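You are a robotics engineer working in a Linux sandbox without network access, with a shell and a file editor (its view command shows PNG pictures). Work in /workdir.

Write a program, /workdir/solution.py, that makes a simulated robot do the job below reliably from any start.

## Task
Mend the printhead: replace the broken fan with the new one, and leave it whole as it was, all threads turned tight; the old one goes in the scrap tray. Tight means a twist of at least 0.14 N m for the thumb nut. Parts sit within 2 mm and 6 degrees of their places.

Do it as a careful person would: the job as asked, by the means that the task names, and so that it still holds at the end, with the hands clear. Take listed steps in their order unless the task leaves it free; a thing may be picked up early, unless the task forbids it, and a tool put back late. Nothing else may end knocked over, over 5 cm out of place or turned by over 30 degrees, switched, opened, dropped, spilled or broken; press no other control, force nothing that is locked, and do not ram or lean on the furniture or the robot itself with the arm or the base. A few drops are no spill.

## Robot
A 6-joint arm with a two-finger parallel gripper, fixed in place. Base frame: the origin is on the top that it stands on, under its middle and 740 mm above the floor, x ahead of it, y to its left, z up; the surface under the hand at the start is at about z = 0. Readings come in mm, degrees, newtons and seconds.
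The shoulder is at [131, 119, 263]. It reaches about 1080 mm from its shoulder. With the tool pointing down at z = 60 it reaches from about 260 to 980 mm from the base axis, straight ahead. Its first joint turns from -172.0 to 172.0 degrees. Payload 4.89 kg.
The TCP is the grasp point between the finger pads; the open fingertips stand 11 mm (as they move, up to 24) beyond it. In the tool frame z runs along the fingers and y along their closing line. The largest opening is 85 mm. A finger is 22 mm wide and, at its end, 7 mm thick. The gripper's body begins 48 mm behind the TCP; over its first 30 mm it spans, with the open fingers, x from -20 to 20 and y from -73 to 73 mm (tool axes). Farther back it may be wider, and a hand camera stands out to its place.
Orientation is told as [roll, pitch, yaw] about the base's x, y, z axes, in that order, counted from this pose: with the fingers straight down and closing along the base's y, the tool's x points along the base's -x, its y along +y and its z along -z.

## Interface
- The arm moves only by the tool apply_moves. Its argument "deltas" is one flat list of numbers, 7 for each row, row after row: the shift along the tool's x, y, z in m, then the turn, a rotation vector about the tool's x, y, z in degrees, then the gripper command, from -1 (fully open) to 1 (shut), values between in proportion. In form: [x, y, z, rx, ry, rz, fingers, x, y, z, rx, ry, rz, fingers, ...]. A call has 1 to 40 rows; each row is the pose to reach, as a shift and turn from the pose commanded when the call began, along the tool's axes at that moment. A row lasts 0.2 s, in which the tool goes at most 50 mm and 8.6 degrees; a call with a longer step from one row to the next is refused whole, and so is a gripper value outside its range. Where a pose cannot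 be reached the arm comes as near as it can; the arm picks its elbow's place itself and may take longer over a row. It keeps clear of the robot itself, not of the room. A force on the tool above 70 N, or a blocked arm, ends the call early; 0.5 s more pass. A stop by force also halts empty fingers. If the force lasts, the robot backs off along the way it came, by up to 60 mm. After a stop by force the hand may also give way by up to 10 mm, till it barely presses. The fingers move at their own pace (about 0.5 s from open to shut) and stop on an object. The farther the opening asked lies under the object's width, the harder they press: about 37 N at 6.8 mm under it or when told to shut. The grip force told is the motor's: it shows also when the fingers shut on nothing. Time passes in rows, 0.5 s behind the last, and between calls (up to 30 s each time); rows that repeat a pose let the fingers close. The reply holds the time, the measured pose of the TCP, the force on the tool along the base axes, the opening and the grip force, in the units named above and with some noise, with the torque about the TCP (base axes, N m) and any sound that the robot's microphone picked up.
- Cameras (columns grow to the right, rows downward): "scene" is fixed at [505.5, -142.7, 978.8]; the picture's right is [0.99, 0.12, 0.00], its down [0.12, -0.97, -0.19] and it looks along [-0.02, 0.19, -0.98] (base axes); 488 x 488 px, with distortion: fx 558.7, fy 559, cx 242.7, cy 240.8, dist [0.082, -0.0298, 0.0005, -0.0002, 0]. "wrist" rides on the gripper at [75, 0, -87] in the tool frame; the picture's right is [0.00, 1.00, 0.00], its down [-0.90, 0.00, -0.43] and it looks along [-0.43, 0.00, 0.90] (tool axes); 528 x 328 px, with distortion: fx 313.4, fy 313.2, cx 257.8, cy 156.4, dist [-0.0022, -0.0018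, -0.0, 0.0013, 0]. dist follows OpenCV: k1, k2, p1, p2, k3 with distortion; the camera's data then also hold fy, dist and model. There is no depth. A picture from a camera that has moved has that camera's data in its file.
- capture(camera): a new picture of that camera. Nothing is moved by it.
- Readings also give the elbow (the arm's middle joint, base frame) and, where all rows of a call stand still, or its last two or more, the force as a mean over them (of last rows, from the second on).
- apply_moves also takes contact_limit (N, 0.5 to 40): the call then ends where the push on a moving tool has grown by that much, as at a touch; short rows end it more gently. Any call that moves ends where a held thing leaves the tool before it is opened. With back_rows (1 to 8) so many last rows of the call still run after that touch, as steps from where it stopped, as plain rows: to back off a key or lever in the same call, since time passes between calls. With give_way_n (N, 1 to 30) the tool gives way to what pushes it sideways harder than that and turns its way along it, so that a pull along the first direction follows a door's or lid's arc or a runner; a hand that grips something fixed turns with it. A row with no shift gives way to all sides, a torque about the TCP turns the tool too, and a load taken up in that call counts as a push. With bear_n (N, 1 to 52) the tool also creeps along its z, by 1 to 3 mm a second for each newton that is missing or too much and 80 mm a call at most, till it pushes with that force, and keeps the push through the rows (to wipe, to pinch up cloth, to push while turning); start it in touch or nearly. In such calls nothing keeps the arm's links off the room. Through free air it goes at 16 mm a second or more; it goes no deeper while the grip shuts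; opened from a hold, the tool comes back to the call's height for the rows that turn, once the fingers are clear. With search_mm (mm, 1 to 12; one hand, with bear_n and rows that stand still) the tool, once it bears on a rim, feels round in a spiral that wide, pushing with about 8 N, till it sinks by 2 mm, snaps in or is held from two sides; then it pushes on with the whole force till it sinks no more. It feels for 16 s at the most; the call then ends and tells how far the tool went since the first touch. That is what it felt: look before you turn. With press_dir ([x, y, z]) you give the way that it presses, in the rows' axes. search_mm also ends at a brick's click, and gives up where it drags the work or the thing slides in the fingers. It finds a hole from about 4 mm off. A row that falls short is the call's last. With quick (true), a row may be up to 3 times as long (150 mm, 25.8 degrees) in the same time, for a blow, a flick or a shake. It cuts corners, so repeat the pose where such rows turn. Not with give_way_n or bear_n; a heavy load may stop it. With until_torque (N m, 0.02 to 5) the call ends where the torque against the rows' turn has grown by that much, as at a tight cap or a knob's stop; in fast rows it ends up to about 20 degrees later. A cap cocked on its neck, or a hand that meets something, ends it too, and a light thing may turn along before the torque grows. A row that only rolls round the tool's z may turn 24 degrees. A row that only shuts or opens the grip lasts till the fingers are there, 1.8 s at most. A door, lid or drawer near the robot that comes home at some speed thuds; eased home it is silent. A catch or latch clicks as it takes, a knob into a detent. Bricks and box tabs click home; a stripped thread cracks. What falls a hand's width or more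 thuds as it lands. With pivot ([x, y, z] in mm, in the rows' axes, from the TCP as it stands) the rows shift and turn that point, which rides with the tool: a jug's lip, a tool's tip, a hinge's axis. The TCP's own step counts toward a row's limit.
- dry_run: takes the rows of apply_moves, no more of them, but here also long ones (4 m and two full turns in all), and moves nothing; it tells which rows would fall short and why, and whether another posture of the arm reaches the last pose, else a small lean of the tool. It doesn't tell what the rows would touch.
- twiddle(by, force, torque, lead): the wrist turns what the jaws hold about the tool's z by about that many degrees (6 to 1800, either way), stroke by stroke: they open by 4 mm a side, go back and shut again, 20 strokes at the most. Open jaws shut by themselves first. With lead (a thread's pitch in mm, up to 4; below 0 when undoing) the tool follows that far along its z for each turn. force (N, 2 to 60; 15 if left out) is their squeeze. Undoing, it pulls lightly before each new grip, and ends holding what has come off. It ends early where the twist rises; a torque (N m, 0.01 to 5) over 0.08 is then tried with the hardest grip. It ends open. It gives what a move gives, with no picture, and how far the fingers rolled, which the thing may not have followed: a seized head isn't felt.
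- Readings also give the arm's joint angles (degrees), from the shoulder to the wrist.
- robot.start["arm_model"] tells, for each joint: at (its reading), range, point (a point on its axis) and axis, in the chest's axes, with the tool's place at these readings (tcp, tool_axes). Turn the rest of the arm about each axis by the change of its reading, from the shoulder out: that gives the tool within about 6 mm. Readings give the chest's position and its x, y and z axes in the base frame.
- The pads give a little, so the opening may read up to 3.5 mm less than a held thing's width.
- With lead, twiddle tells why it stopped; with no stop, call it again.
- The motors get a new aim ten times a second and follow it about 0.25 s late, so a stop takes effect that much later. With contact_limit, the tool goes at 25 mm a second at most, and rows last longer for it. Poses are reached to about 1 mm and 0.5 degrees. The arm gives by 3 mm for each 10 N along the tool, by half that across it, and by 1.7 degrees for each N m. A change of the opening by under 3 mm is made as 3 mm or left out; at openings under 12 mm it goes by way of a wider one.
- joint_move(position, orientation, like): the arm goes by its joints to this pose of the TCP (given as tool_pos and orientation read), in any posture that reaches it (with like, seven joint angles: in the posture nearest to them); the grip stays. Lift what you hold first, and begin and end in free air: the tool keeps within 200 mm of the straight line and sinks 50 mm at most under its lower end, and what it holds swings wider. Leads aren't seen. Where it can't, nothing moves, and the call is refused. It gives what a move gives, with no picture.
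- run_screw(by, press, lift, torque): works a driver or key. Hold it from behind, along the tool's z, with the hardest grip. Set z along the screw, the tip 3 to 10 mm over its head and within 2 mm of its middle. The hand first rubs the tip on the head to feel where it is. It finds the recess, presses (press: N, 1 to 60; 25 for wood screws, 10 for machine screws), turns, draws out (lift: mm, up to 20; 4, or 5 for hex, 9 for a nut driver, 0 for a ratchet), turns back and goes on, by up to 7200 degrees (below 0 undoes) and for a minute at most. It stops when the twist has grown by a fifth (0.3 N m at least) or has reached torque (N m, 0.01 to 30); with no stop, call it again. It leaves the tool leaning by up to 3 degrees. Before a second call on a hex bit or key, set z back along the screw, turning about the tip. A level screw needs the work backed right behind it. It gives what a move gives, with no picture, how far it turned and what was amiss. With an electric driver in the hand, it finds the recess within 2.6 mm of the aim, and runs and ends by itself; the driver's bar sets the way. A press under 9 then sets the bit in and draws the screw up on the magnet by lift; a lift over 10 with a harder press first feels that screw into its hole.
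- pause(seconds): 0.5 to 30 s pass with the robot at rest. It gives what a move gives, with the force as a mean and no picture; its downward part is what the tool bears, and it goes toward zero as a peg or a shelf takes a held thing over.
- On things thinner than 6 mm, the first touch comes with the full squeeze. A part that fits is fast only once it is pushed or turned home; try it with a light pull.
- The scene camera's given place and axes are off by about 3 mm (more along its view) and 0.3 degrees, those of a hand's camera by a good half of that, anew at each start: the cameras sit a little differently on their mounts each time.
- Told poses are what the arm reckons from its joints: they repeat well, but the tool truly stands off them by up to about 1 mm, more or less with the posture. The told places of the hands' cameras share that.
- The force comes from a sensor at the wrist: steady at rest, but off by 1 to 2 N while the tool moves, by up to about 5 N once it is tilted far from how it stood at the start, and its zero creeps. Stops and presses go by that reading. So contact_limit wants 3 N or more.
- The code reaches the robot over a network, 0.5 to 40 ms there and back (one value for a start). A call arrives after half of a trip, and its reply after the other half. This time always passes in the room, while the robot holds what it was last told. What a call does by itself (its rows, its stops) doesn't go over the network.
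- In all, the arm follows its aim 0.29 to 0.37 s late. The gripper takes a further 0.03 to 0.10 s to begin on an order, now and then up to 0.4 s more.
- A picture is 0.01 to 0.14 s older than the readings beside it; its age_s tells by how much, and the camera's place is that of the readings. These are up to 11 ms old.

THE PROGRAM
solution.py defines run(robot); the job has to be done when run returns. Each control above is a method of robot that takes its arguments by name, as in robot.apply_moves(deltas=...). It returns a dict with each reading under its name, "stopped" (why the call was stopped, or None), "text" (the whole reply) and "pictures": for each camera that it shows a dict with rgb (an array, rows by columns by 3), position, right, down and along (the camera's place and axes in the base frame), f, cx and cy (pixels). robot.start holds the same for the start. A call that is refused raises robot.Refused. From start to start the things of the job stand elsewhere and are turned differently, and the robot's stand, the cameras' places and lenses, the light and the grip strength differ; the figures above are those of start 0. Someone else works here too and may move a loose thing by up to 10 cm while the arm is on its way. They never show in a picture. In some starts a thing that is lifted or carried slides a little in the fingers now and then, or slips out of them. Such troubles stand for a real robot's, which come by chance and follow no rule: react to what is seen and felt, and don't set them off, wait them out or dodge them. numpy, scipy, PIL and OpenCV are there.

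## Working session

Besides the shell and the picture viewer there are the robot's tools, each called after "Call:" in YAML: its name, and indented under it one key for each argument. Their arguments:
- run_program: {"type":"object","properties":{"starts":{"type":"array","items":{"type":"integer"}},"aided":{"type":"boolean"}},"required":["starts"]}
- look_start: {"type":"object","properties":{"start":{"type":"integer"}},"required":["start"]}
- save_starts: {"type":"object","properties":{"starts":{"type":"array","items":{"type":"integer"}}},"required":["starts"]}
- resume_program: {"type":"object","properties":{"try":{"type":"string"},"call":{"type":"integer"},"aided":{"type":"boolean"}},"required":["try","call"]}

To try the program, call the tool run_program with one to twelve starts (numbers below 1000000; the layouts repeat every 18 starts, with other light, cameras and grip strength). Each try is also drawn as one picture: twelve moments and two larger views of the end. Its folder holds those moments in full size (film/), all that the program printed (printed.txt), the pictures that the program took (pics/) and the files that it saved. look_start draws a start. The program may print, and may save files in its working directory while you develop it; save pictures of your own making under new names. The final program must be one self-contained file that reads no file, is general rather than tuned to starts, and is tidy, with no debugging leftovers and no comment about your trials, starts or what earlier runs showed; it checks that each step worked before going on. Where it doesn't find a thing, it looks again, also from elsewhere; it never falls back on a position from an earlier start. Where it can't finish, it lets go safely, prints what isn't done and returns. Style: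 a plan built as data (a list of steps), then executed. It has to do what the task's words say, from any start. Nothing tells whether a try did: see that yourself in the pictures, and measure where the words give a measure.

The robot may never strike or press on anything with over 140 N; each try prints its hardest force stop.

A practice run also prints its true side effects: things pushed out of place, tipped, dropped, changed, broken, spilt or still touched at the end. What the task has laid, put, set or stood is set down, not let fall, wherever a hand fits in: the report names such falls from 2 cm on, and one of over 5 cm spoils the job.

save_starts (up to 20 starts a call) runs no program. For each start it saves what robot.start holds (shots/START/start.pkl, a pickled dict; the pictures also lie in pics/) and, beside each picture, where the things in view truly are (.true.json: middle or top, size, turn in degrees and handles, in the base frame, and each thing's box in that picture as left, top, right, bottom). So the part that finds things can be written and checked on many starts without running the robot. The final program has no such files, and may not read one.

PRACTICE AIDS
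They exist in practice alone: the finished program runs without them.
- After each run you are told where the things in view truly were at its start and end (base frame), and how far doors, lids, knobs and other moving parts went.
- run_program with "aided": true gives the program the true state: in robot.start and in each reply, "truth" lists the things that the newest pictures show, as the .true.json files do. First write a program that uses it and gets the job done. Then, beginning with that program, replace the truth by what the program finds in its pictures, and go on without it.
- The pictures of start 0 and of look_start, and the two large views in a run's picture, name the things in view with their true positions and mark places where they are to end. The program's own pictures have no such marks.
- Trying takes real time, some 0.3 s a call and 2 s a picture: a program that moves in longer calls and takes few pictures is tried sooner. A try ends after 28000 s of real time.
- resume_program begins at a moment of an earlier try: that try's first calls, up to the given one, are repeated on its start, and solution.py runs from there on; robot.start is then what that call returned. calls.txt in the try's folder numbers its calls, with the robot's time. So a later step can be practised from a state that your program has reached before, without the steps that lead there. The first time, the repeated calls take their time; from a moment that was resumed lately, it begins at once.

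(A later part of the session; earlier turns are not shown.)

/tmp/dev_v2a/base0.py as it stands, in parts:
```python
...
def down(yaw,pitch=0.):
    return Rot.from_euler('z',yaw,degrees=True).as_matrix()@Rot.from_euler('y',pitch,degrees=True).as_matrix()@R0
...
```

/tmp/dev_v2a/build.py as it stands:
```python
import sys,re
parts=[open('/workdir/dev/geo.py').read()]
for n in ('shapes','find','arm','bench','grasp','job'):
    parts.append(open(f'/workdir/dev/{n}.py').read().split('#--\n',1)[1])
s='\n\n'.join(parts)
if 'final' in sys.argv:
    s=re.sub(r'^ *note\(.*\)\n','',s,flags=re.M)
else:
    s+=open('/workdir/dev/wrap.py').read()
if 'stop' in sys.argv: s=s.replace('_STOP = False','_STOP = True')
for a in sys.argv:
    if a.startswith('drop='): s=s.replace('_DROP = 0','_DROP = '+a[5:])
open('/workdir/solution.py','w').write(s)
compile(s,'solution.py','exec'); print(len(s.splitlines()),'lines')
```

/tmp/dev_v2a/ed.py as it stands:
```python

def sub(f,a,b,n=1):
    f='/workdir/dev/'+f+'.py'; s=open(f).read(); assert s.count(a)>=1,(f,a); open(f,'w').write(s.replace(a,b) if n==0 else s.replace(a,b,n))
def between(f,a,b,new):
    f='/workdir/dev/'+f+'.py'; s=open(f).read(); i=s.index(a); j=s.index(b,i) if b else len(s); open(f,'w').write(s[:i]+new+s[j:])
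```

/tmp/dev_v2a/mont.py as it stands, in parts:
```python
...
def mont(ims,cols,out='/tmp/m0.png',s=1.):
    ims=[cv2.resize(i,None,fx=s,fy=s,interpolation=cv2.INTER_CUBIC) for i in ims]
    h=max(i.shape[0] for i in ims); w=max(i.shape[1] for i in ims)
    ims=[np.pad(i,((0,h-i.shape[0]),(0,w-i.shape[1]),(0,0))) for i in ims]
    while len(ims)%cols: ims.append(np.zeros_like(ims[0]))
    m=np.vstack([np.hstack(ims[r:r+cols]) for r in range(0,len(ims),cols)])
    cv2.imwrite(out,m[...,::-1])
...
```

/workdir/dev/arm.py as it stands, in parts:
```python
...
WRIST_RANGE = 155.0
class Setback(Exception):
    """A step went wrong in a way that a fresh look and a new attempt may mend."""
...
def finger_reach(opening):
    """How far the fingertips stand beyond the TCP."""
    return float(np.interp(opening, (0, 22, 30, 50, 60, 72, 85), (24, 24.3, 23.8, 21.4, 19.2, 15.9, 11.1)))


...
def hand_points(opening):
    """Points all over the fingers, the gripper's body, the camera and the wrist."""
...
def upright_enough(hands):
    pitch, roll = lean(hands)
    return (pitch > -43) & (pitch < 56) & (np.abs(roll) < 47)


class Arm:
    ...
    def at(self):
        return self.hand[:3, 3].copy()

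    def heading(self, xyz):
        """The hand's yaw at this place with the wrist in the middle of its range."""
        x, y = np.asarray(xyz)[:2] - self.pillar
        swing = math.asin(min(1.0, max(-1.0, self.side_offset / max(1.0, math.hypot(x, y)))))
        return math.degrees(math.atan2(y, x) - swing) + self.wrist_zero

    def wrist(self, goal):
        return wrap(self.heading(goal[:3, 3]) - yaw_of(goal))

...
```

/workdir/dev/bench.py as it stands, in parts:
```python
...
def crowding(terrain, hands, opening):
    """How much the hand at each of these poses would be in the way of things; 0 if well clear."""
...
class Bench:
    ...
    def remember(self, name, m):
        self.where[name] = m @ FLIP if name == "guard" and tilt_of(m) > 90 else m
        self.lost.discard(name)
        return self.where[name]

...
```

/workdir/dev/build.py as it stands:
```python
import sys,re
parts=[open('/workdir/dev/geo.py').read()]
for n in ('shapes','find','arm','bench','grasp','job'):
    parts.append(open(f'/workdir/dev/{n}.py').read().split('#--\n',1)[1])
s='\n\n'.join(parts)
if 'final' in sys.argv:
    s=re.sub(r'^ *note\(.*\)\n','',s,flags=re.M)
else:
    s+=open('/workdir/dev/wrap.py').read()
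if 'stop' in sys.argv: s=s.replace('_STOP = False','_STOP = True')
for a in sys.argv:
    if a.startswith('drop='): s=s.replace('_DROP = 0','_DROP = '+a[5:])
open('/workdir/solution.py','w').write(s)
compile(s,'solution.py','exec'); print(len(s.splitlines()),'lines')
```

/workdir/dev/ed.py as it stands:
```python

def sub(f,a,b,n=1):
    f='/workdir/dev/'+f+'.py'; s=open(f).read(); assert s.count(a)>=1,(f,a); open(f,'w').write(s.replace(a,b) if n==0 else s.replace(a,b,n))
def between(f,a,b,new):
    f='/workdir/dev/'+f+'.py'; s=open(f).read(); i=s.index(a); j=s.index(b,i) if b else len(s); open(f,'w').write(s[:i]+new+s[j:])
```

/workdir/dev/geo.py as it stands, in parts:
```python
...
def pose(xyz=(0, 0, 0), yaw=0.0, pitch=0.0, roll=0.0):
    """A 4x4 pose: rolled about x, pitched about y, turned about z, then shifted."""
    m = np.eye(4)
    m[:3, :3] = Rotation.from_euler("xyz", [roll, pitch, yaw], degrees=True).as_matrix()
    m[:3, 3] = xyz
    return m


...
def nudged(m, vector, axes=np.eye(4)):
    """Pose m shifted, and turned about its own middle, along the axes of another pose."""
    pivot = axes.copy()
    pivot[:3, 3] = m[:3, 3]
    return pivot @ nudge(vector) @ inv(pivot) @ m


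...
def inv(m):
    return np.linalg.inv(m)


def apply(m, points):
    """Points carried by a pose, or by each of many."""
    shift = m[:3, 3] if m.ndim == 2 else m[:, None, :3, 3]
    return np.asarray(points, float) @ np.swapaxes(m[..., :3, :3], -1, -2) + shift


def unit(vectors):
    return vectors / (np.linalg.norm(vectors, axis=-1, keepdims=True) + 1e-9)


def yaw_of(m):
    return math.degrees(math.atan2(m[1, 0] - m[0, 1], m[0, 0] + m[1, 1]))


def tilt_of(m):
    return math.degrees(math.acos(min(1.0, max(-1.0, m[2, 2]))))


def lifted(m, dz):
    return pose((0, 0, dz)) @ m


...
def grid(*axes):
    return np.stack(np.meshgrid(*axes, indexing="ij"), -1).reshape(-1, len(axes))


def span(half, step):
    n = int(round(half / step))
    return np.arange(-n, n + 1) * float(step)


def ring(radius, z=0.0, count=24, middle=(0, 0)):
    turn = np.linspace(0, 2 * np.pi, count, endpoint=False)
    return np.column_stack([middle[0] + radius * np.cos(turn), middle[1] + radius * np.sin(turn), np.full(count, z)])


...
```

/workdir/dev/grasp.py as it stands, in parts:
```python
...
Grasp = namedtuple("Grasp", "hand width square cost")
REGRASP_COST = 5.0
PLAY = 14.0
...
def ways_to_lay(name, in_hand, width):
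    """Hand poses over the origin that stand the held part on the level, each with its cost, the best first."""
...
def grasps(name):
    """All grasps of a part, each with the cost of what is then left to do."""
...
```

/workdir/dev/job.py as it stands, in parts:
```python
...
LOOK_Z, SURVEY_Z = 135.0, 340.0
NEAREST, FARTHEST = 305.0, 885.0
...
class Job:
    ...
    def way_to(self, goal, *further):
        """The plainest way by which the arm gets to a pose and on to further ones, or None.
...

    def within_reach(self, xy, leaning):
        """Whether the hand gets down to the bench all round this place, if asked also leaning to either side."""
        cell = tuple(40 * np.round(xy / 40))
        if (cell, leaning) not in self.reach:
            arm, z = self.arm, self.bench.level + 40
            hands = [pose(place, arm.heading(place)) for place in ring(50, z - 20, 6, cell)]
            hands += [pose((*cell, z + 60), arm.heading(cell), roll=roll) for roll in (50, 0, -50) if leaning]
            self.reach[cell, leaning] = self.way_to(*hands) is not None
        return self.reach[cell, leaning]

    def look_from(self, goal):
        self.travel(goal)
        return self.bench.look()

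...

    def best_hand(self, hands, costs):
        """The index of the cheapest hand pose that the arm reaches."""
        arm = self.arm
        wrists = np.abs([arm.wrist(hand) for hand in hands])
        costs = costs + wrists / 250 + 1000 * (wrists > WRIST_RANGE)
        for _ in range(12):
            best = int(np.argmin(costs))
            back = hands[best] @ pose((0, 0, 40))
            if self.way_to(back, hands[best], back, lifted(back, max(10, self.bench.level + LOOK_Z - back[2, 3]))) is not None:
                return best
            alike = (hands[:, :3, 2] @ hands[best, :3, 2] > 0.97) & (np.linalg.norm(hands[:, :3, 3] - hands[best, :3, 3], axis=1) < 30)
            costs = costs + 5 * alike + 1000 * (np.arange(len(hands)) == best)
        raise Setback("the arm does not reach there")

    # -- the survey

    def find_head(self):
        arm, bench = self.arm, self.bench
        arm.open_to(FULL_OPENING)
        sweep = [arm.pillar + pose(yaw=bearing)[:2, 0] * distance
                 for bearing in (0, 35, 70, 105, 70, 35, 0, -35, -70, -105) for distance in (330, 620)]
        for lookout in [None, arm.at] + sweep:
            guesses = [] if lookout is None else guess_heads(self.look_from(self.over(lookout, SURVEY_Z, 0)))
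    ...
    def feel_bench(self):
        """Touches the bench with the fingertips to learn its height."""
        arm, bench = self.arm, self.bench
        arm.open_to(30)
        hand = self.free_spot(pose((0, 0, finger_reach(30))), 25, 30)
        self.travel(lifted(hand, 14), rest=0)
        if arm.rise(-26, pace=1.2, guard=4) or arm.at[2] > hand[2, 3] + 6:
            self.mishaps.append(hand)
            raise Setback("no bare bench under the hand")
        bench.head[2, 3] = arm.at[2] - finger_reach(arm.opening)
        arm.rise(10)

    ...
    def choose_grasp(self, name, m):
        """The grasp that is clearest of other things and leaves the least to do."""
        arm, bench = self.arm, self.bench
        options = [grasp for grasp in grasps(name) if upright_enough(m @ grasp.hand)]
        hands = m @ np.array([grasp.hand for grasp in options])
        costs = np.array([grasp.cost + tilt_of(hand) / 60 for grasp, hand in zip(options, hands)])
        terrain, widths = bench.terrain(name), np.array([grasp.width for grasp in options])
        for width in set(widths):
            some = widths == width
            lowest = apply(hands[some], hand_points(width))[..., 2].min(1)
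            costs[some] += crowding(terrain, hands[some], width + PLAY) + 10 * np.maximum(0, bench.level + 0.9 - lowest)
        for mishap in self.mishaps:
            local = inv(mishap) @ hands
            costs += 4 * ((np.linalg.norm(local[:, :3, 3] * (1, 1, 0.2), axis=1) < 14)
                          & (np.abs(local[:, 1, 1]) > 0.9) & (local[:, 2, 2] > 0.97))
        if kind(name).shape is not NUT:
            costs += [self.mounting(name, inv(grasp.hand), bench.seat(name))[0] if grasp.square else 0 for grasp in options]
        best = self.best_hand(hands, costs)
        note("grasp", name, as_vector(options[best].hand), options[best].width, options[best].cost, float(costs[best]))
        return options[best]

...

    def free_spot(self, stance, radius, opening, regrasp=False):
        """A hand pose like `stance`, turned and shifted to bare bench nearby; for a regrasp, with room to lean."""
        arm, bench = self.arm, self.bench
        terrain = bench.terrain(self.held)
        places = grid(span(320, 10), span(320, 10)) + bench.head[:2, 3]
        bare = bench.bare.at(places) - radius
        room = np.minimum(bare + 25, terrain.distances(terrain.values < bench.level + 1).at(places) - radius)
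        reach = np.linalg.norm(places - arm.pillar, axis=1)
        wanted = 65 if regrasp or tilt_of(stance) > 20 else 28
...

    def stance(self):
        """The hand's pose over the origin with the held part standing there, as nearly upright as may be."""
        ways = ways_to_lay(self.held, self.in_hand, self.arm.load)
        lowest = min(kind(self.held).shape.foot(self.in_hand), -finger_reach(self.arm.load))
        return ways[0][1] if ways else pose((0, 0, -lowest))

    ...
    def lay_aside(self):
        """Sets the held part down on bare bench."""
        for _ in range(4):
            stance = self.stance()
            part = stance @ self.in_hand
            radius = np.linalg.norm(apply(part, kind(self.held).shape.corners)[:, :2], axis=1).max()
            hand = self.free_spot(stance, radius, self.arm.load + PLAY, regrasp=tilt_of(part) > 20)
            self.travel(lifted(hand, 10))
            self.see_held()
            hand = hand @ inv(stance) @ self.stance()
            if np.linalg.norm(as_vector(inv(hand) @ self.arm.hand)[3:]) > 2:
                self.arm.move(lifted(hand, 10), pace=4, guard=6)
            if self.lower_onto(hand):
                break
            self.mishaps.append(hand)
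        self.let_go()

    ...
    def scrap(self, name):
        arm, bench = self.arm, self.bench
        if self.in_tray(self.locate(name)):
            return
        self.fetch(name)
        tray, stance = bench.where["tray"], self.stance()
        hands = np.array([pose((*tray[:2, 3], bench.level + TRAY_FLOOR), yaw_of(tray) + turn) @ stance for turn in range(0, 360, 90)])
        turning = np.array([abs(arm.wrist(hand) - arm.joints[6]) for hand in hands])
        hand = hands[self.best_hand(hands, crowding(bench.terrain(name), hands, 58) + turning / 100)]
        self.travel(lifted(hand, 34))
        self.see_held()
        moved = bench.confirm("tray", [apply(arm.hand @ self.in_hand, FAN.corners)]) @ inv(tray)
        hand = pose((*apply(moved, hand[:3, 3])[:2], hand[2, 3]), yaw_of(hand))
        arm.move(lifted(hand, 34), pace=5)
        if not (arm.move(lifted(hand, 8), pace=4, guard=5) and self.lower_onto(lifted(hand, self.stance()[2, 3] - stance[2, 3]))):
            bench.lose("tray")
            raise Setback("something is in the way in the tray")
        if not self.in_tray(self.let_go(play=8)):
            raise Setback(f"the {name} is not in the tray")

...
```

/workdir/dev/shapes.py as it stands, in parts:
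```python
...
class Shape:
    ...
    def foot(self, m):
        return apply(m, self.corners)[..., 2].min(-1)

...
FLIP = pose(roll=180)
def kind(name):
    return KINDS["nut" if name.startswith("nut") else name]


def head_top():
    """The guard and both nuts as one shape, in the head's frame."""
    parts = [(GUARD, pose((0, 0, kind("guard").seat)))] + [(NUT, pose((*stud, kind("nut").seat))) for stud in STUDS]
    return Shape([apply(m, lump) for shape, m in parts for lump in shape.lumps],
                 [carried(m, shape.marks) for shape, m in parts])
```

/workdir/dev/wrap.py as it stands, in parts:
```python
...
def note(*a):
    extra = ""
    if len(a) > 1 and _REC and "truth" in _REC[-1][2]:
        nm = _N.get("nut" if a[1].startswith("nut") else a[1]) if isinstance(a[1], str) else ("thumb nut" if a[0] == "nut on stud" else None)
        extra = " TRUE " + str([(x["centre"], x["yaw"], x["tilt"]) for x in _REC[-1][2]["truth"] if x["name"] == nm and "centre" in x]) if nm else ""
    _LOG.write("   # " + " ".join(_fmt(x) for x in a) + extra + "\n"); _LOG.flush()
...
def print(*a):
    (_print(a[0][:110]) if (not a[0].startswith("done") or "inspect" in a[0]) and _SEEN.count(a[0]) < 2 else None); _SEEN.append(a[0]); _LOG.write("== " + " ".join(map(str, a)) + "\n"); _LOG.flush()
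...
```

Call:
run_program:
  starts: [20,19,23,25,29]
  aided: true

```text
start 20: the program ran to its end; ended at 2828 s after 2323 calls; force stops 0; side effects: none; picture: runs/019_start20/film.png
truly, at the start (base frame, mm): new fan middle [64.0, -517.0, 8.0], turned -40.0 degrees; fan duct middle [180.0, -469.0, 68.0], turned -90.0 degrees; fan guard middle [180.0, -460.0, 79.0], turned -90.0 degrees; thumb nut middle [200.0, -480.0, 91.0], turned -90.0 degrees; thumb nut middle [160.0, -440.0, 91.0], turned -90.0 degrees; broken fan middle [180.0, -460.0, 54.0], turned -90.0 degrees; scrap tray top [166.0, -688.0, 4.0], turned -6.0 degrees
truly, at the end (base frame, mm): new fan middle [180.0, -460.0, 53.0], turned 0.0 degrees; fan duct middle [180.0, -470.0, 68.0], turned -90.0 degrees; fan guard middle [180.0, -460.0, 79.0], turned 90.0 degrees; thumb nut middle [200.0, -480.0, 91.0], turned 21.0 degrees; thumb nut middle [160.0, -440.0, 91.0], turned -21.0 degrees; broken fan middle [167.0, -689.0, 12.0], turned -6.0 degrees; scrap tray top [166.0, -688.0, 4.0], turned -6.0 degrees; leaflet middle [420.0, -481.0, 133.0], turned -98.0 degrees; scrap tray middle [166.0, -688.0, 15.0], turned -6.0 degrees
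INJECT nut 2 63.9
undo the second nut: the part slipped out of the fingers
INJECT guard 118.3
take the guard off: the part slipped out of the fingers
INJECT duct 106.7
take the duct off: the part slipped out of the fingers
INJECT old fan 118.6
put the broken fan in the scrap tray: the part slipped out of the fingers
fit the new fan: the new fan is not where it was
INJECT new fan 120.3
fit the new fan: the part slipped out of the fingers
INJECT nut 1 64.0
tighten the first nut: the part slipped out of the fingers
tighten the first nut: the nut 1 does not get upright
tighten the first nut: the nut 1 does not get upright
tighten the first nut: the part slipped out of the fingers
tighten the first nut: the fingers did not get hold of the nut 1
INJECT nut 1 69.7
INJECT nut 1 72.4
INJECT nut 1 71.8
INJECT nut 1 74.5
tighten the first nut: the hand met something on its way down
done: inspect the printhead

start 19: the program ran to its end; ended at 3172 s after 2540 calls; force stops 0; side effects: none; picture: runs/019_start19/film.png
truly, at the start (base frame, mm): new fan middle [373.0, 279.0, 8.0], turned -33.0 degrees; fan duct middle [420.0, 130.0, 68.0], turned 0.0 degrees; fan guard middle [410.0, 130.0, 79.0], turned 0.0 degrees; thumb nut middle [430.0, 150.0, 91.0], turned 0.0 degrees; thumb nut middle [390.0, 110.0, 91.0], turned 0.0 degrees; broken fan middle [410.0, 130.0, 54.0], turned 0.0 degrees; scrap tray top [632.0, 158.0, 4.0], turned 70.0 degrees; scrap tray middle [632.0, 158.0, 15.0], turned 70.0 degrees; leaflet middle [482.0, 446.0, 133.0], turned 5.0 degrees
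truly, at the end (base frame, mm): new fan middle [373.0, 279.0, 8.0], turned -33.0 degrees; fan duct middle [508.0, -89.0, 7.0], turned -107.0 degrees; fan guard middle [498.0, 261.0, 5.0], turned -89.0 degrees; thumb nut middle [541.0, 40.0, 8.0], turned 65.0 degrees; thumb nut middle [386.0, -35.0, 8.0], turned 6.0 degrees; broken fan middle [410.0, 130.0, 54.0], turned 0.0 degrees; scrap tray top [632.0, 158.0, 4.0], turned 70.0 degrees; scrap tray middle [632.0, 158.0, 15.0], turned 70.0 degrees
INJECT nut 1 125.4
undo the first nut: the part slipped out of the fingers
INJECT nut 2 125.1
undo the second nut: the part slipped out of the fingers
INJECT guard 121.3
take the guard off: the part slipped out of the fingers
INJECT duct 86.9
take the duct off: the part slipped out of the fingers
take the duct off: the duct does not get to lie on the bench
take the duct off: the duct does not get to lie on the bench
Not done: take the duct off; put the broken fan in the scrap tray; fit the new fan; fit the duct; fit the guar

start 23: the program ran to its end; ended at 1223 s after 624 calls; force stops 0; side effects: none; picture: runs/019_start23/film.png
truly, at the start (base frame, mm): new fan middle [165.0, -540.0, 8.0], turned -83.0 degrees; fan duct middle [180.0, -420.0, 68.0], turned -90.0 degrees; fan guard middle [180.0, -410.0, 79.0], turned -90.0 degrees; thumb nut middle [200.0, -430.0, 91.0], turned -90.0 degrees; thumb nut middle [160.0, -390.0, 91.0], turned -90.0 degrees; broken fan middle [180.0, -410.0, 54.0], turned -90.0 degrees; scrap tray top [185.0, -670.0, 4.0], turned -90.0 degrees; leaflet middle [479.0, -449.0, 133.0], turned -84.0 degrees; scrap tray middle [185.0, -670.0, 15.0], turned -90.0 degrees
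truly, at the end (base frame, mm): new fan middle [180.0, -410.0, 53.0], turned -90.0 degrees; fan duct middle [180.0, -420.0, 68.0], turned -90.0 degrees; fan guard middle [180.0, -410.0, 79.0], turned -90.0 degrees; thumb nut middle [200.0, -430.0, 91.0], turned 24.0 degrees; thumb nut middle [160.0, -390.0, 91.0], turned 90.0 degrees; broken fan middle [185.0, -672.0, 12.0], turned -89.0 degrees; scrap tray top [185.0, -670.0, 4.0], turned -90.0 degrees; leaflet middle [479.0, -449.0, 133.0], turned -84.0 degrees; scrap tray middle [185.0, -670.0, 15.0], turned -90.0 degrees
INJECT duct 110.1
take the duct off: the part slipped out of the fingers
INJECT old fan 118.3
put the broken fan in the scrap tray: the part slipped out of the fingers
INJECT new fan 121.3
fit the new fan: the part slipped out of the fingers
INJECT new fan 88.5
fit the new fan: the part slipped out of the fingers
INJECT duct 94.8
fit the duct: the part slipped out of the fingers
INJECT duct 81.3
fit the duct: the part slipped out of the fingers
done: inspect the printhead

start 25: the program ran to its end; ended at 2263 s after 1728 calls; force stops 0; side effects: none; picture: runs/019_start25/film.png
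truly, at the start (base frame, mm): new fan middle [546.0, -333.0, 8.0], turned 45.0 degrees; fan duct middle [495.0, -240.0, 68.0], turned -45.0 degrees; fan guard middle [488.0, -233.0, 79.0], turned -45.0 degrees; thumb nut middle [516.0, -233.0, 91.0], turned -45.0 degrees; thumb nut middle [460.0, -233.0, 91.0], turned -45.0 degrees; broken fan middle [488.0, -233.0, 54.0], turned -45.0 degrees; scrap tray top [675.0, -414.0, 4.0], turned -45.0 degrees; thing middle [385.0, 286.0, 83.0], turned 135.0 degrees; leaflet middle [714.0, -145.0, 133.0], turned -49.0 degrees
truly, at the end (base frame, mm): new fan middle [398.0, -394.0, 25.0], turned -51.0 degrees; fan duct middle [345.0, -251.0, 7.0], turned -45.0 degrees; fan guard middle [397.0, -144.0, 5.0], turned -46.0 degrees; thumb nut middle [418.0, -294.0, 8.0], turned 72.0 degrees; scrap tray middle [675.0, -414.0, 15.0], turned -45.0 degrees; leaflet middle [714.0, -145.0, 133.0], turned -49.0 degrees
INJECT duct 106.5
take the duct off: the part slipped out of the fingers
INJECT new fan 121.0
fit the new fan: the part slipped out of the fingers
fit the new fan: the new fan does not get upright
fit the new fan: the new fan does not get upright
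fit the new fan: the part slipped out of the fingers
INJECT new fan 121.8
fit the new fan: the fingers did not get hold of the new fan
fit the new fan: the fingers did not get hold of the new fan
INJECT new fan 95.0
Not done: fit the new fan; fit the duct; fit the guard; tighten the first nut; tighten the second nut; inspect

start 29: the program ran to its end; ended at 1386 s after 799 calls; force stops 0; side effects: none; picture: runs/019_start29/film.png
truly, at the start (base frame, mm): new fan middle [312.0, -306.0, 8.0], turned 84.0 degrees; fan duct middle [424.0, -240.0, 68.0], turned -45.0 degrees; fan guard middle [417.0, -233.0, 79.0], turned -45.0 degrees; thumb nut middle [445.0, -233.0, 91.0], turned -45.0 degrees; thumb nut middle [389.0, -233.0, 91.0], turned -45.0 degrees; broken fan middle [417.0, -233.0, 54.0], turned -45.0 degrees; scrap tray top [557.0, -392.0, 4.0], turned -99.0 degrees; scrap tray middle [557.0, -392.0, 15.0], turned -99.0 degrees
truly, at the end (base frame, mm): new fan middle [417.0, -234.0, 53.0], turned 135.0 degrees; fan duct middle [424.0, -240.0, 68.0], turned -45.0 degrees; fan guard middle [417.0, -234.0, 79.0], turned -45.0 degrees; thumb nut middle [445.0, -233.0, 91.0], turned 59.0 degrees; thumb nut middle [389.0, -233.0, 91.0], turned 117.0 degrees; broken fan middle [556.0, -393.0, 12.0], turned -99.0 degrees; scrap tray top [557.0, -392.0, 4.0], turned -99.0 degrees; scrap tray middle [557.0, -392.0, 15.0], turned -99.0 degrees; leaflet middle [624.0, 21.0, 133.0], turned -52.0 degrees
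INJECT duct 95.3
take the duct off: the part slipped out of the fingers
INJECT duct 59.0
take the duct off: the part slipped out of the fingers
INJECT old fan 111.6
put the broken fan in the scrap tray: the part slipped out of the fingers
INJECT guard 120.7
fit the guard: the part slipped out of the fingers
INJECT nut 2 127.1
tighten the second nut: the part slipped out of the fingers
INJECT nut 2 126.5
tighten the second nut: the part slipped out of the fingers
done: inspect the printhead
```

```bash
cd /workdir; f() { grep -v capture runs/$1/trace.txt | grep -A$3 -m1 "$2" | grep -E "# (grasp|spot|ident)|dry|==" | sed -E 's/TRUE.*//; s/  +/ /g; s/dry would fall short: row [0-9, ]+//; s/; (no clear|another).*//' | cut -c1-130 | awk '/\(row/{n++; if(n>2) next; print; next} {if(n>2) print "  ...",n,"dry"; n=0; print}'; }; f 019_start19 "INJECT drop of duct" 260 | head -24; echo; f 019_start25 "INJECT drop of new fan" 330 | head -30
```

```text
== take the duct off: the part slipped out of the fingers
 # identify duct [414.53 0.73 6.69] yaw 32.9 tilt 179.7 merit 0.93 
434 (row 10: the arm would meet the robot's body; short by 2.0 mm and 10.0 degrees; ano
435 (row 11: the arm would meet the robot's body; short by 1.0 mm and 9.0 degrees; anot
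  ... 4 dry
 # grasp duct [ -11.96 0. -20.72 -0. -150. -0. ] 54 17.48 20.77 
450 (row 20: the arm would meet the robot's body; short by 23.0 mm and 5.0 degrees
451 (row 29: the arm would meet the robot's body; short by 23.0 mm and 5.0 degrees
  ... 12 dry
 # spot [509.04 -67.69 26.86] 7.05
 # grasp duct [ 0. -0. -15.92 180. -0. 0. ] 54 15.46 15.46 
 # spot [509.74 -79.39 23.47] 4.75
 # grasp duct [ 0. -0. -15.92 180. -0. 0. ] 54 15.46 15.46 
 # spot [509.6 -79.19 22.89] 4.75
 # grasp duct [ 0. -0. -15.92 180. -0. 0. ] 54 15.46 15.46 
 # spot [509.79 -78.77 22.51] 4.77
 # grasp duct [ 0. -0. -15.92 180. -0. 0. ] 54 15.46 15.46 
 # spot [509.8 -79.59 22.25] 4.77
 # grasp duct [ 0. -0. -15.92 180. -0. 0. ] 54 15.46 15.46 
 # spot [509.7 -79.13 22.18] 4.77
== take the duct off: the duct does not get to lie on the bench
 # grasp duct [ 0. -0. -15.92 180. -0. 0. ] 54 15.46 15.46 
 # spot [509.71 -79.21 23.12] 4.77
 # grasp duct [ 0. -0. -15.92 180. -0. 0. ] 54 15.46 15.46 

== fit the new fan: the part slipped out of the fingers
 # identify new fan [ 555.02 -357.96 8.39] yaw -41.9 tilt 179.7 merit 0.88 
 # grasp new fan [ 14.33 0. -17.08 0. 140. 0. ] 50 12.08 12.74 
 # spot [ 461.77 -394.74 39.7 ] 2.23
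 # grasp new fan [ 16.3 -0. 0. 127.28 -0. 127.28] 50 10.00 10.00 
 # spot [ 446.95 -403.96 40.72] 0.65
 # grasp new fan [ 16.3 -0. 0. 127.28 -0. 127.28] 50 10.00 10.00 
 # spot [ 447.38 -403.58 42.15] 0.66
 # grasp new fan [ 16.3 -0. 0. 127.28 -0. 127.28] 50 10.00 10.00 
 # spot [ 447.2 -403.55 41.35] 0.65
 # grasp new fan [ 16.3 -0. 0. 127.28 -0. 127.28] 50 10.00 10.00 
 # spot [ 446.8 -404.1 40.89] 0.65
== fit the new fan: the new fan does not get upright
 # grasp new fan [ 16.3 -0. 0. 127.28 -0. 127.28] 50 10.00 10.00 
 # spot [ 446.73 -404.31 41.36] 0.63
 # grasp new fan [ 16.3 -0. 0. 127.28 -0. 127.28] 50 10.00 10.00 
 # spot [ 447.46 -403.57 41.14] 0.64
 # grasp new fan [ 16.3 -0. 0. 127.28 -0. 127.28] 50 10.00 10.00 
 # spot [ 447.12 -403.71 41.74] 0.63
 # grasp new fan [ 16.3 -0. 0. 127.28 -0. 127.28] 50 10.00 10.00 
 # spot [ 447.48 -403.74 41.8 ] 0.63
 # grasp new fan [ 16.3 -0. 0. 127.28 -0. 127.28] 50 10.00 10.00 
 # spot [ 447.27 -403.7 41.23] 0.60
== fit the new fan: the new fan does not get upright
 # grasp new fan [ 16.3 -0. 0. 127.28 -0. 127.28] 50 10.00 10.00 
 # spot [ 447.45 -403.68 41.54] 0.61
 # grasp new fan [ 16.3 -0. 0. 127.28 -0. 127.28] 50 10.00 10.00 
 # spot [ 447.09 -403.73 41.57] 0.61
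 # grasp new fan [ 16.3 -0. 0. 127.28 -0. 127.28] 50 10.00 10.00 
 # spot [ 447.33 -403.43 41.49] 0.63
```

```bash
cd /workdir/dev; cat > a.py <<'E'
from rp import *
ims=[]
for s in (19,25,20):
    im=cv2.imread(f'/workdir/runs/019_start{s}/map.png')[...,::-1].copy(); ims.append(im)
mont(ims,3,s=0.75)
E
python3 a.py
```

```text
(no output)
```

View /tmp/m0.png

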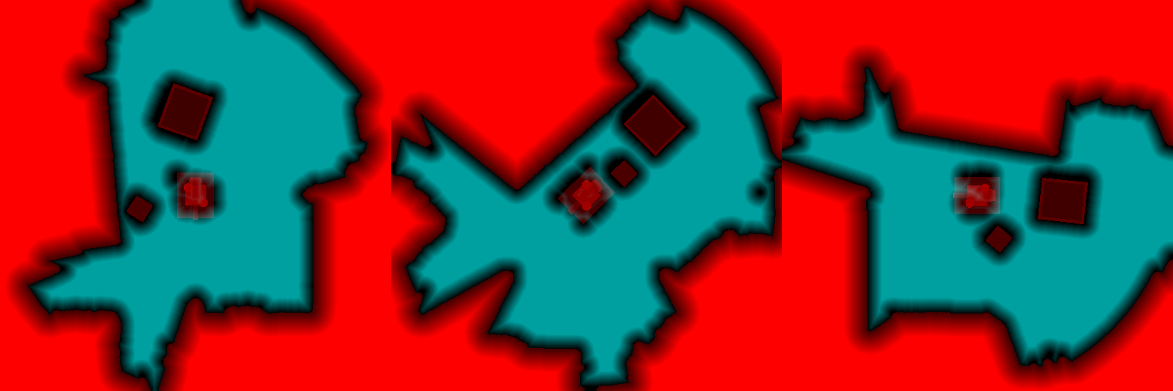

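```bash
cd /workdir/dev; cat > p1.py <<'E'
from ed import *
sub('grasp','REGRASP_COST = 5.0','REGRASP_COST = 7.0')
open('grasp.py','a').write('''

def grasps_at(name, m, level):
    """The grasps of a part at this pose over a bench at this level, their hand poses and their costs."""
    every = grasps(name)
    hands = m @ np.array([grasp.hand for grasp in every])
    options, hands = list(itertools.compress(every, upright_enough(hands))), hands[upright_enough(hands)]
    costs = np.array([grasp.cost + tilt_of(hand) / 60 for grasp, hand in zip(options, hands)])
    for width in {grasp.width for grasp in options}:
        some = np.array([grasp.width == width for grasp in options])
        costs[some] += 10 * np.maximum(0, level + 0.9 - apply(hands[some], hand_points(width)[:FINGER_POINTS])[..., 2].min(1))
    return options, hands, costs
'''.replace('[:FINGER_POINTS]',''))
sub('shapes','def head_top():','''def righted(name, m):
    """The guard is the same on both faces, so it is never upside down."""
    return m @ FLIP if name == "guard" and tilt_of(m) > 90 else m


def head_top():''')
sub('bench','''m @ FLIP if name == "guard" and tilt_of(m) > 90 else m''','righted(name, m)')
between('job','''        options = [grasp for grasp in grasps(name)''','''        for mishap in self.mishaps:
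            local''','''        options, hands, costs = grasps_at(name, m, bench.level)
        terrain, widths = bench.terrain(name), np.array([grasp.width for grasp in options])
        for width in set(widths):
            costs[widths == width] += crowding(terrain, hands[widths == width], width + PLAY)
''')
sub('job','''        """The grasp that is clearest of other things and leaves the least to do."""
        arm, bench = self.arm, self.bench''','''        """The grasp that is clearest of other things and leaves the least to do."""
        bench = self.bench''')
between('job','    def within_reach','    def look_from','''    def within_reach(self, xy):
        """Whether the upright hand gets down to the bench all round this place."""
        cell = tuple(40 * np.round(xy / 40))
        if cell not in self.reach:
            around = ring(50, self.bench.level + 20, 6, cell)
            self.reach[cell] = self.way_to(*(pose(place, self.arm.heading(place)) for place in around)) is not None
        return self.reach[cell]

''')
between('job','    def best_hand','    # -- the survey','''    def best_hand(self, costs, *columns):
        """The index of the cheapest hand pose that the arm reaches, with the poses that follow it in further columns."""
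        arm = self.arm
        for hands in columns:
            wrists = np.abs([arm.wrist(hand) for hand in hands])
            leaning = np.abs((hands[:, :2, 2] * unit(hands[:, :2, 3] - arm.pillar)).sum(1))
            costs = costs + leaning + wrists / 250 + 1000 * (wrists > WRIST_RANGE)
        for tries in range(20):
            best, stops = int(np.argmin(costs)), []
            for hands in columns[:len(columns) if tries < 12 else 1]:
                back = hands[best] @ pose((0, 0, 40))
                stops += [back, hands[best], back, lifted(back, max(10, self.bench.level + LOOK_Z - back[2, 3]))]
            if self.way_to(*stops) is not None:
                return best
            alike = np.all([hands[:, :3, 2] @ hands[best, :3, 2] > 0.97 for hands in columns], axis=0)
            distances = np.linalg.norm(hands[:, :3, 3] - hands[best, :3, 3], axis=1)
            costs = costs + alike * 5 / (1 + (distances / 60) ** 2) + 1000 * (np.arange(len(costs)) == best)
        raise Setback("the arm does not reach there")

''')
sub('job','best = self.best_hand(hands, costs)\n        note("grasp"','best = self.best_hand(costs, hands)\n        note("grasp"')
sub('job','self.best_hand(hands, crowding(bench.terrain(name), hands, 58) + turning / 100)','self.best_hand(crowding(bench.terrain(name), hands, 58) + turning / 100, hands)')
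between('job','    def free_spot','    def stance','''    def free_spot(self, radius, opening, *stances):
        """A hand pose like the first stance, turned and shifted to bare bench nearby where all the stances have room."""
        arm, bench = self.arm, self.bench
        terrain = bench.terrain(self.held)
        places = grid(span(320, 10), span(320, 10)) + bench.head[:2, 3]
        bare = bench.bare.at(places) - radius
        room = np.minimum(bare + 25, terrain.distances(terrain.values < bench.level + 1).at(places) - radius)
        reach = np.linalg.norm(places - arm.pillar, axis=1)
        leaning = max(map(tilt_of, stances)) > 20
        costs = np.linalg.norm(places - arm.at[:2], axis=1) / 60 + 5 * np.maximum(0, 1 - room / (65 if leaning else 28))
        costs += 50 * ((bare < 6) | (room < 8) | (reach < NEAREST) | (reach > FARTHEST - 15))
        costs += np.maximum(0, np.linalg.norm(places - bench.head[:2, 3], axis=1) + radius - 200) / 20
        for mishap in self.mishaps:
            costs += 10 * (np.linalg.norm(places - mishap[:2, 3], axis=1) < 50)
        ranked = np.argsort(costs)[:1200:5 if leaning else 1]
        nearest = list(itertools.islice((k for k in ranked if self.within_reach(places[k])), 70))
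        if not nearest:
            self.reach.clear()
            raise Setback("no free place is within reach")
        turns = span(165, 15)[1::2]
        frames = np.array([pose((*places[k], bench.level), yaw_of(arm.hand) + turn) for k in nearest for turn in turns])
        columns = [frames @ stance for stance in stances]
        costs = np.add.outer(costs[nearest], np.abs(turns) / 150).ravel() + sum(crowding(terrain, hands, opening) for hands in columns)
        best = self.best_hand(costs, *columns)
        note("spot", columns[0][best][:3, 3], float(costs[best]))
        return columns[0][best]

''')
sub('job','self.free_spot(pose((0, 0, finger_reach(30))), 25, 30)','self.free_spot(25, 30, pose((0, 0, finger_reach(30))))')
sub('job','''            hand = self.free_spot(stance, radius, self.arm.load + PLAY, regrasp=tilt_of(part) > 20)''',
'''            _, hands, costs = grasps_at(self.held, righted(self.held, part), 0)
            next_grasp = hands[np.argmin(costs - 0.3 * hands[:, :3, 1] @ stance[:3, 1])]
            hand = self.free_spot(radius, self.arm.load + PLAY, stance, next_grasp)''')
sub('job','"""Sets the held part down on bare bench."""','"""Sets the held part down on bare bench, where it can well be taken up again."""')
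E
python3 p1.py; python3 build.py drop=0.25; sed -n '/def side_grips/,$p' grasp.py | tail -14
```

```text
1760 lines
        found += [grasp._replace(hand=pose(yaw=turn) @ grasp.hand, cost=cost) for turn in range(0, 360, own.period)]
    return found


def grasps_at(name, m, level):
    """The grasps of a part at this pose over a bench at this level, their hand poses and their costs."""
    every = grasps(name)
    hands = m @ np.array([grasp.hand for grasp in every])
    options, hands = list(itertools.compress(every, upright_enough(hands))), hands[upright_enough(hands)]
    costs = np.array([grasp.cost + tilt_of(hand) / 60 for grasp, hand in zip(options, hands)])
    for width in {grasp.width for grasp in options}:
        some = np.array([grasp.width == width for grasp in options])
        costs[some] += 10 * np.maximum(0, level + 0.9 - apply(hands[some], hand_points(width))[..., 2].min(1))
    return options, hands, costs
```

```bash
cd /workdir; grep -E "^==|INJECT|# (grasp|ident|spot)" runs/019_start20/trace.txt | sed -E 's/TRUE.*//; s/  +/ /g' | cut -c1-100 | awk '/INJECT drop of nut 1/{f=1} f' | awk '{k=$2$3; if(k=="spot["||$2=="spot") next; s=$0; gsub(/[0-9.-]+$/,"",s); if(s!=p) print; p=s}' | head -50
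```

```text
609 INJECT drop of nut 1 at [201.5, -562.3, 64.0]
== tighten the first nut: the part slipped out of the fingers
 # identify nut 1 [ 162.55 -567.03 7.3 ] yaw -88.0 tilt 179.9 merit 0.84 
 # grasp nut 1 [ -0. -0. -18.3 109.58 -142.8 0. ] 22 15.43 15.43 
 # grasp nut 1 [ -0. 0. -18.3 -0. -180. -0. ] 22 15.43 15.43 
 # grasp nut 1 [ -0. 0. -18.3 -109.58 -142.8 -0. ] 22 15.43 15.44 
 # grasp nut 1 [ 0. 0. -18.3 -166.3 -68.88 -0. ] 22 15.43 15.44 
 # grasp nut 1 [ 0. -0. -18.3 166.3 -68.88 0. ] 22 15.43 15.44 
== tighten the first nut: the nut 1 does not get upright
 # grasp nut 1 [ -0. -0. -18.3 109.58 -142.8 0. ] 22 15.43 15.43 
 # grasp nut 1 [ -0. -0. -18.3 23.49 -178.46 0. ] 22 15.43 15.44 
 # grasp nut 1 [ -0. 0. -18.3 -68.88 -166.3 -0. ] 22 15.43 15.45 
 # grasp nut 1 [ 0. 0. -18.3 -142.8 -109.58 -0. ] 22 15.43 15.44 
 # grasp nut 1 [ 0. 0. -18.3 -178.46 -23.49 -0. ] 22 15.43 15.45 
== tighten the first nut: the nut 1 does not get upright
 # grasp nut 1 [ 0. -0. -18.3 166.3 -68.88 0. ] 22 15.43 15.44 
== tighten the first nut: the part slipped out of the fingers
 # identify nut 1 [ 143.31 -569.05 6.74] yaw -69.5 tilt 179.6 merit 0.84 
 # grasp nut 1 [ 0. 0. -20.3 -173.87 -46.59 -0. ] 22 16.00 16.01 
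 # grasp nut 1 [ 15.25 -4.09 -17.27 156.29 -20.58 72.88] 22 12.88 13.71 
 # grasp nut 1 [ 22.02 -5.9 2.5 119.27 -15.7 119.27] 22 10.00 10.02 
 # grasp nut 1 [ 22.02 -5.9 2.5 119.27 -15.7 119.27] 22 10.00 10.46 
 # grasp nut 1 [ 22.02 -5.9 2.5 119.27 -15.7 119.27] 22 10.00 10.07 
== tighten the first nut: the nut 1 does not get upright
 # grasp nut 1 [ 22.02 -5.9 2.5 119.27 -15.7 119.27] 22 10.00 10.34 
 # grasp nut 1 [ 22.02 -5.9 2.5 119.27 -15.7 119.27] 22 10.00 10.09 
 # grasp nut 1 [ 22.45 -0. 6.46 115.7 -0. 137.89] 22 10.17 10.41 
 # grasp nut 1 [ 22.8 -0. 2.5 127.28 -0. 127.28] 22 10.00 10.16 
== tighten the first nut: the part slipped out of the fingers
 # identify nut 1 [ 220.78 -570.4 10.75] yaw 0.8 tilt 90.0 merit 0.95 
 # grasp nut 1 [-22.02 -5.9 2.5 11.77 -89.44 11.77] 22 10.00 10.52 
 # grasp nut 1 [ -22.02 -5.9 2.5 119.27 15.7 -119.27] 22 10.00 10.06 
 # grasp nut 1 [ -22.02 -5.9 2.5 119.27 15.7 -119.27] 22 10.00 10.00 
 # grasp nut 1 [ -18.16 -4.87 2.5 119.27 15.7 -119.27] 22 10.00 10.01 
== tighten the first nut: the nut 1 does not get upright
 # grasp nut 1 [ -22.02 -5.9 2.5 119.27 15.7 -119.27] 22 10.00 10.03 
== tighten the first nut: the fingers did not get hold of the nut 1
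 # identify nut 1 [ 285.89 -542.01 10.59] yaw 30.2 tilt 89.8 merit 0.87 
 # grasp nut 1 [ -22.8 0. 2.5 -127.28 0. 127.28] 22 10.00 10.01 
1414 INJECT drop of nut 1 at [292.5, -568.5, 69.7]
== tighten the first nut: the part slipped out of the fingers
 # identify nut 1 [ 287.54 -548.06 10.95] yaw -171.1 tilt 89.7 merit 0.86 
 # grasp nut 1 [ 22.02 5.9 2.5 -11.77 89.44 11.77] 22 10.00 10.10 
 # grasp nut 1 [ 22.02 5.9 2.5 -11.77 89.44 11.77] 22 10.00 10.06 
 # grasp nut 1 [ 22.02 5.9 2.5 -11.77 89.44 11.77] 22 10.00 10.02 
 # grasp nut 1 [ 22.02 5.9 2.5 -11.77 89.44 11.77] 22 10.00 10.01 
== tighten the first nut: the nut 1 does not get upright
 # grasp nut 1 [ 18.16 4.87 2.5 -11.77 89.44 11.77] 22 10.00 10.02 
 # grasp nut 1 [ 22.02 5.9 2.5 -11.77 89.44 11.77] 22 10.00 10.01 
1565 INJECT drop of nut 1 at [303.2, -457.7, 72.4]
```

```bash
cd /workdir/dev; cat > a.py <<'E'
from rp import *
rng=np.random.default_rng(0)
for name,atts in (('nut 1',[(42,0),(90,0),(180,0)]),('guard',[(90,0)]),('duct',[(180,0),(-90,0),(0,90)]),('new fan',[(180,0),(90,0)])):
  for p,r in atts:
    out=[]
    for k in range(8):
        m=pose((0,0,0),rng.uniform(0,360),p,r); m=lifted(m,-kind(name).shape.foot(m)-0.8); m=nudged(m,np.r_[0,0,0,rng.normal(size=3)*1.2])
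        o,H,c=grasps_at(name,righted(name,m),0); k=c.argmin(); g=o[k]
        up=np.array([tilt_of(h)<22 for h in H])
        w=ways_to_lay(name,inv(g.hand),g.width)
        out.append('%.1f/%.1f>%s'%(c[k],c[up].min(),'sq' if g.square else '%.0f'%tilt_of(w[0][1]@inv(g.hand))))
    print(name,p,r,' '.join(out))
E
python3 a.py
```

```text
nut 1 42 0 7.7/7.7>0 7.9/7.9>0 7.9/7.9>0 7.9/7.9>0 7.9/7.9>0 7.9/7.9>0 7.9/7.9>0 7.9/7.9>0
nut 1 90 0 9.4/14.0>0 9.3/14.0>0 9.3/14.0>0 9.3/14.0>0 9.4/14.0>0 9.3/14.0>0 9.4/14.0>0 9.3/14.0>0
nut 1 180 0 19.5/22.0>90 18.7/22.0>90 19.0/22.0>90 19.9/22.0>90 20.0/22.0>90 19.9/22.0>90 18.7/22.0>90 19.8/22.0>90
guard 90 0 10.4/14.0>0 10.4/14.0>0 10.4/14.0>0 10.4/14.0>0 10.4/14.0>0 10.4/14.0>0 10.4/14.0>0 10.3/14.0>0
duct 180 0 17.2/21.9>90 17.5/21.9>90 17.5/21.9>90 17.2/21.5>90 17.6/21.9>90 17.2/21.9>90 17.1/21.5>90 17.2/21.5>90
duct -90 0 9.8/14.0>0 9.8/14.0>0 9.8/14.0>0 9.8/14.0>0 9.8/14.0>0 9.8/14.0>0 9.8/14.0>0 9.8/14.0>0
duct 0 90 22.5/42.0>90 22.5/42.0>90 22.5/42.0>90 22.5/42.0>90 22.5/42.0>90 22.5/42.0>90 22.5/42.0>90 22.5/42.0>90
new fan 180 0 17.0/21.5>90 17.0/21.4>90 17.0/21.9>90 17.0/21.9>90 17.0/21.4>90 17.0/21.4>90 17.0/21.5>90 17.0/21.4>90
new fan 90 0 9.7/14.0>0 9.7/14.0>0 9.7/14.0>0 9.7/14.1>0 9.7/14.0>0 9.7/14.0>0 9.7/14.0>0 9.7/14.0>0
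```

Call:
run_program:
  starts: [20,19,25]
  aided: true

```text
start 20: the program ran to its end; ended at 1325 s after 812 calls; force stops 0; side effects: none; picture: runs/020_start20/film.png
truly, at the start (base frame, mm): new fan middle [64.0, -517.0, 8.0], turned -40.0 degrees; fan duct middle [180.0, -469.0, 68.0], turned -90.0 degrees; fan guard middle [180.0, -460.0, 79.0], turned -90.0 degrees; thumb nut middle [200.0, -480.0, 91.0], turned -90.0 degrees; thumb nut middle [160.0, -440.0, 91.0], turned -90.0 degrees; broken fan middle [180.0, -460.0, 54.0], turned -90.0 degrees; scrap tray top [166.0, -688.0, 4.0], turned -6.0 degrees
truly, at the end (base frame, mm): new fan middle [180.0, -460.0, 53.0], turned -90.0 degrees; fan duct middle [180.0, -470.0, 68.0], turned -90.0 degrees; fan guard middle [181.0, -460.0, 79.0], turned -90.0 degrees; thumb nut middle [200.0, -480.0, 91.0], turned 83.0 degrees; thumb nut middle [160.0, -440.0, 91.0], turned -44.0 degrees; broken fan middle [167.0, -689.0, 12.0], turned -6.0 degrees; scrap tray top [166.0, -688.0, 4.0], turned -6.0 degrees; leaflet middle [414.0, -479.0, 133.0], turned -99.0 degrees; scrap tray middle [166.0, -688.0, 15.0], turned -6.0 degrees
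INJECT nut 2 64.9
undo the second nut: the part slipped out of the fingers
INJECT guard 117.9
take the guard off: the part slipped out of the fingers
INJECT duct 106.3
take the duct off: the part slipped out of the fingers
INJECT old fan 118.6
put the broken fan in the scrap tray: the part slipped out of the fingers
INJECT new fan 75.7
fit the new fan: the part slipped out of the fingers
INJECT nut 1 64.8
tighten the first nut: the part slipped out of the fingers
done: inspect the printhead

start 19: the program ran to its end; ended at 2620 s after 2273 calls; force stops 1, the hardest at 79 N; side effects: project/x7 was pushed out of place; picture: runs/020_start19/film.png
truly, at the start (base frame, mm): new fan middle [373.0, 279.0, 8.0], turned -33.0 degrees; fan duct middle [420.0, 130.0, 68.0], turned 0.0 degrees; fan guard middle [410.0, 130.0, 79.0], turned 0.0 degrees; thumb nut middle [430.0, 150.0, 91.0], turned 0.0 degrees; thumb nut middle [390.0, 110.0, 91.0], turned 0.0 degrees; broken fan middle [410.0, 130.0, 54.0], turned 0.0 degrees; scrap tray top [632.0, 158.0, 4.0], turned 70.0 degrees; scrap tray middle [632.0, 158.0, 15.0], turned 70.0 degrees; leaflet middle [482.0, 446.0, 133.0], turned 5.0 degrees
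truly, at the end (base frame, mm): new fan middle [373.0, 279.0, 8.0], turned -33.0 degrees; fan duct middle [319.0, 220.0, 7.0], turned 0.0 degrees; fan guard middle [420.0, -31.0, 5.0], turned 0.0 degrees; thumb nut middle [509.0, -29.0, 8.0], turned -167.0 degrees; thumb nut middle [389.0, 40.0, 8.0], turned 55.0 degrees; broken fan middle [557.0, 160.0, 25.0], turned 69.0 degrees; scrap tray top [633.0, 158.0, 4.0], turned 69.0 degrees; leaflet middle [310.0, 532.0, 133.0], turned 25.0 degrees; thing middle [-81.0, 434.0, 83.0], turned 176.0 degrees
INJECT nut 1 125.4
undo the first nut: the part slipped out of the fingers
lay the first nut aside: the nut 1 is not where it was
lay the first nut aside: the nut 1 is not where it was
INJECT nut 1 84.7
lay the first nut aside: the part slipped out of the fingers
INJECT nut 1 130.8
lay the first nut aside: the part slipped out of the fingers
lay the first nut aside: the hand met something on its way down
INJECT nut 1 74.5
INJECT nut 1 67.5
INJECT duct 114.0
take the duct off: the part slipped out of the fingers
INJECT duct 114.6
take the duct off: the part slipped out of the fingers
INJECT duct 110.4
INJECT old fan 62.5
put the broken fan in the scrap tray: the part slipped out of the fingers
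put the broken fan in the scrap tray: the old fan is nowhere to be seen
put the broken fan in the scrap tray: the hand met something on its way
put the broken fan in the scrap tray: the old fan is nowhere to be seen
Not done: put the broken fan in the scrap tray; fit the new fan; fit the duct; fit the guard; tighten the firs

start 25: the program ran to its end; ended at 1204 s after 594 calls; force stops 0; side effects: none; picture: runs/020_start25/film.png
truly, at the start (base frame, mm): new fan middle [546.0, -333.0, 8.0], turned 45.0 degrees; fan duct middle [495.0, -240.0, 68.0], turned -45.0 degrees; fan guard middle [488.0, -233.0, 79.0], turned -45.0 degrees; thumb nut middle [516.0, -233.0, 91.0], turned -45.0 degrees; thumb nut middle [460.0, -233.0, 91.0], turned -45.0 degrees; broken fan middle [488.0, -233.0, 54.0], turned -45.0 degrees; scrap tray top [675.0, -414.0, 4.0], turned -45.0 degrees; thing middle [385.0, 286.0, 83.0], turned 135.0 degrees; leaflet middle [714.0, -145.0, 133.0], turned -49.0 degrees
truly, at the end (base frame, mm): new fan middle [488.0, -234.0, 53.0], turned -45.0 degrees; fan duct middle [495.0, -240.0, 68.0], turned -45.0 degrees; fan guard middle [488.0, -233.0, 79.0], turned -45.0 degrees; thumb nut middle [516.0, -233.0, 91.0], turned 64.0 degrees; thumb nut middle [460.0, -233.0, 91.0], turned -116.0 degrees; broken fan middle [676.0, -414.0, 12.0], turned -45.0 degrees; scrap tray top [675.0, -414.0, 4.0], turned -45.0 degrees; leaflet middle [714.0, -145.0, 133.0], turned -49.0 degrees; scrap tray middle [675.0, -414.0, 15.0], turned -45.0 degrees
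INJECT duct 107.2
take the duct off: the part slipped out of the fingers
INJECT new fan 120.6
fit the new fan: the part slipped out of the fingers
INJECT duct 121.8
fit the duct: the part slipped out of the fingers
INJECT nut 1 84.2
tighten the first nut: the part slipped out of the fingers
INJECT nut 2 125.9
tighten the second nut: the part slipped out of the fingers
done: inspect the printhead
```

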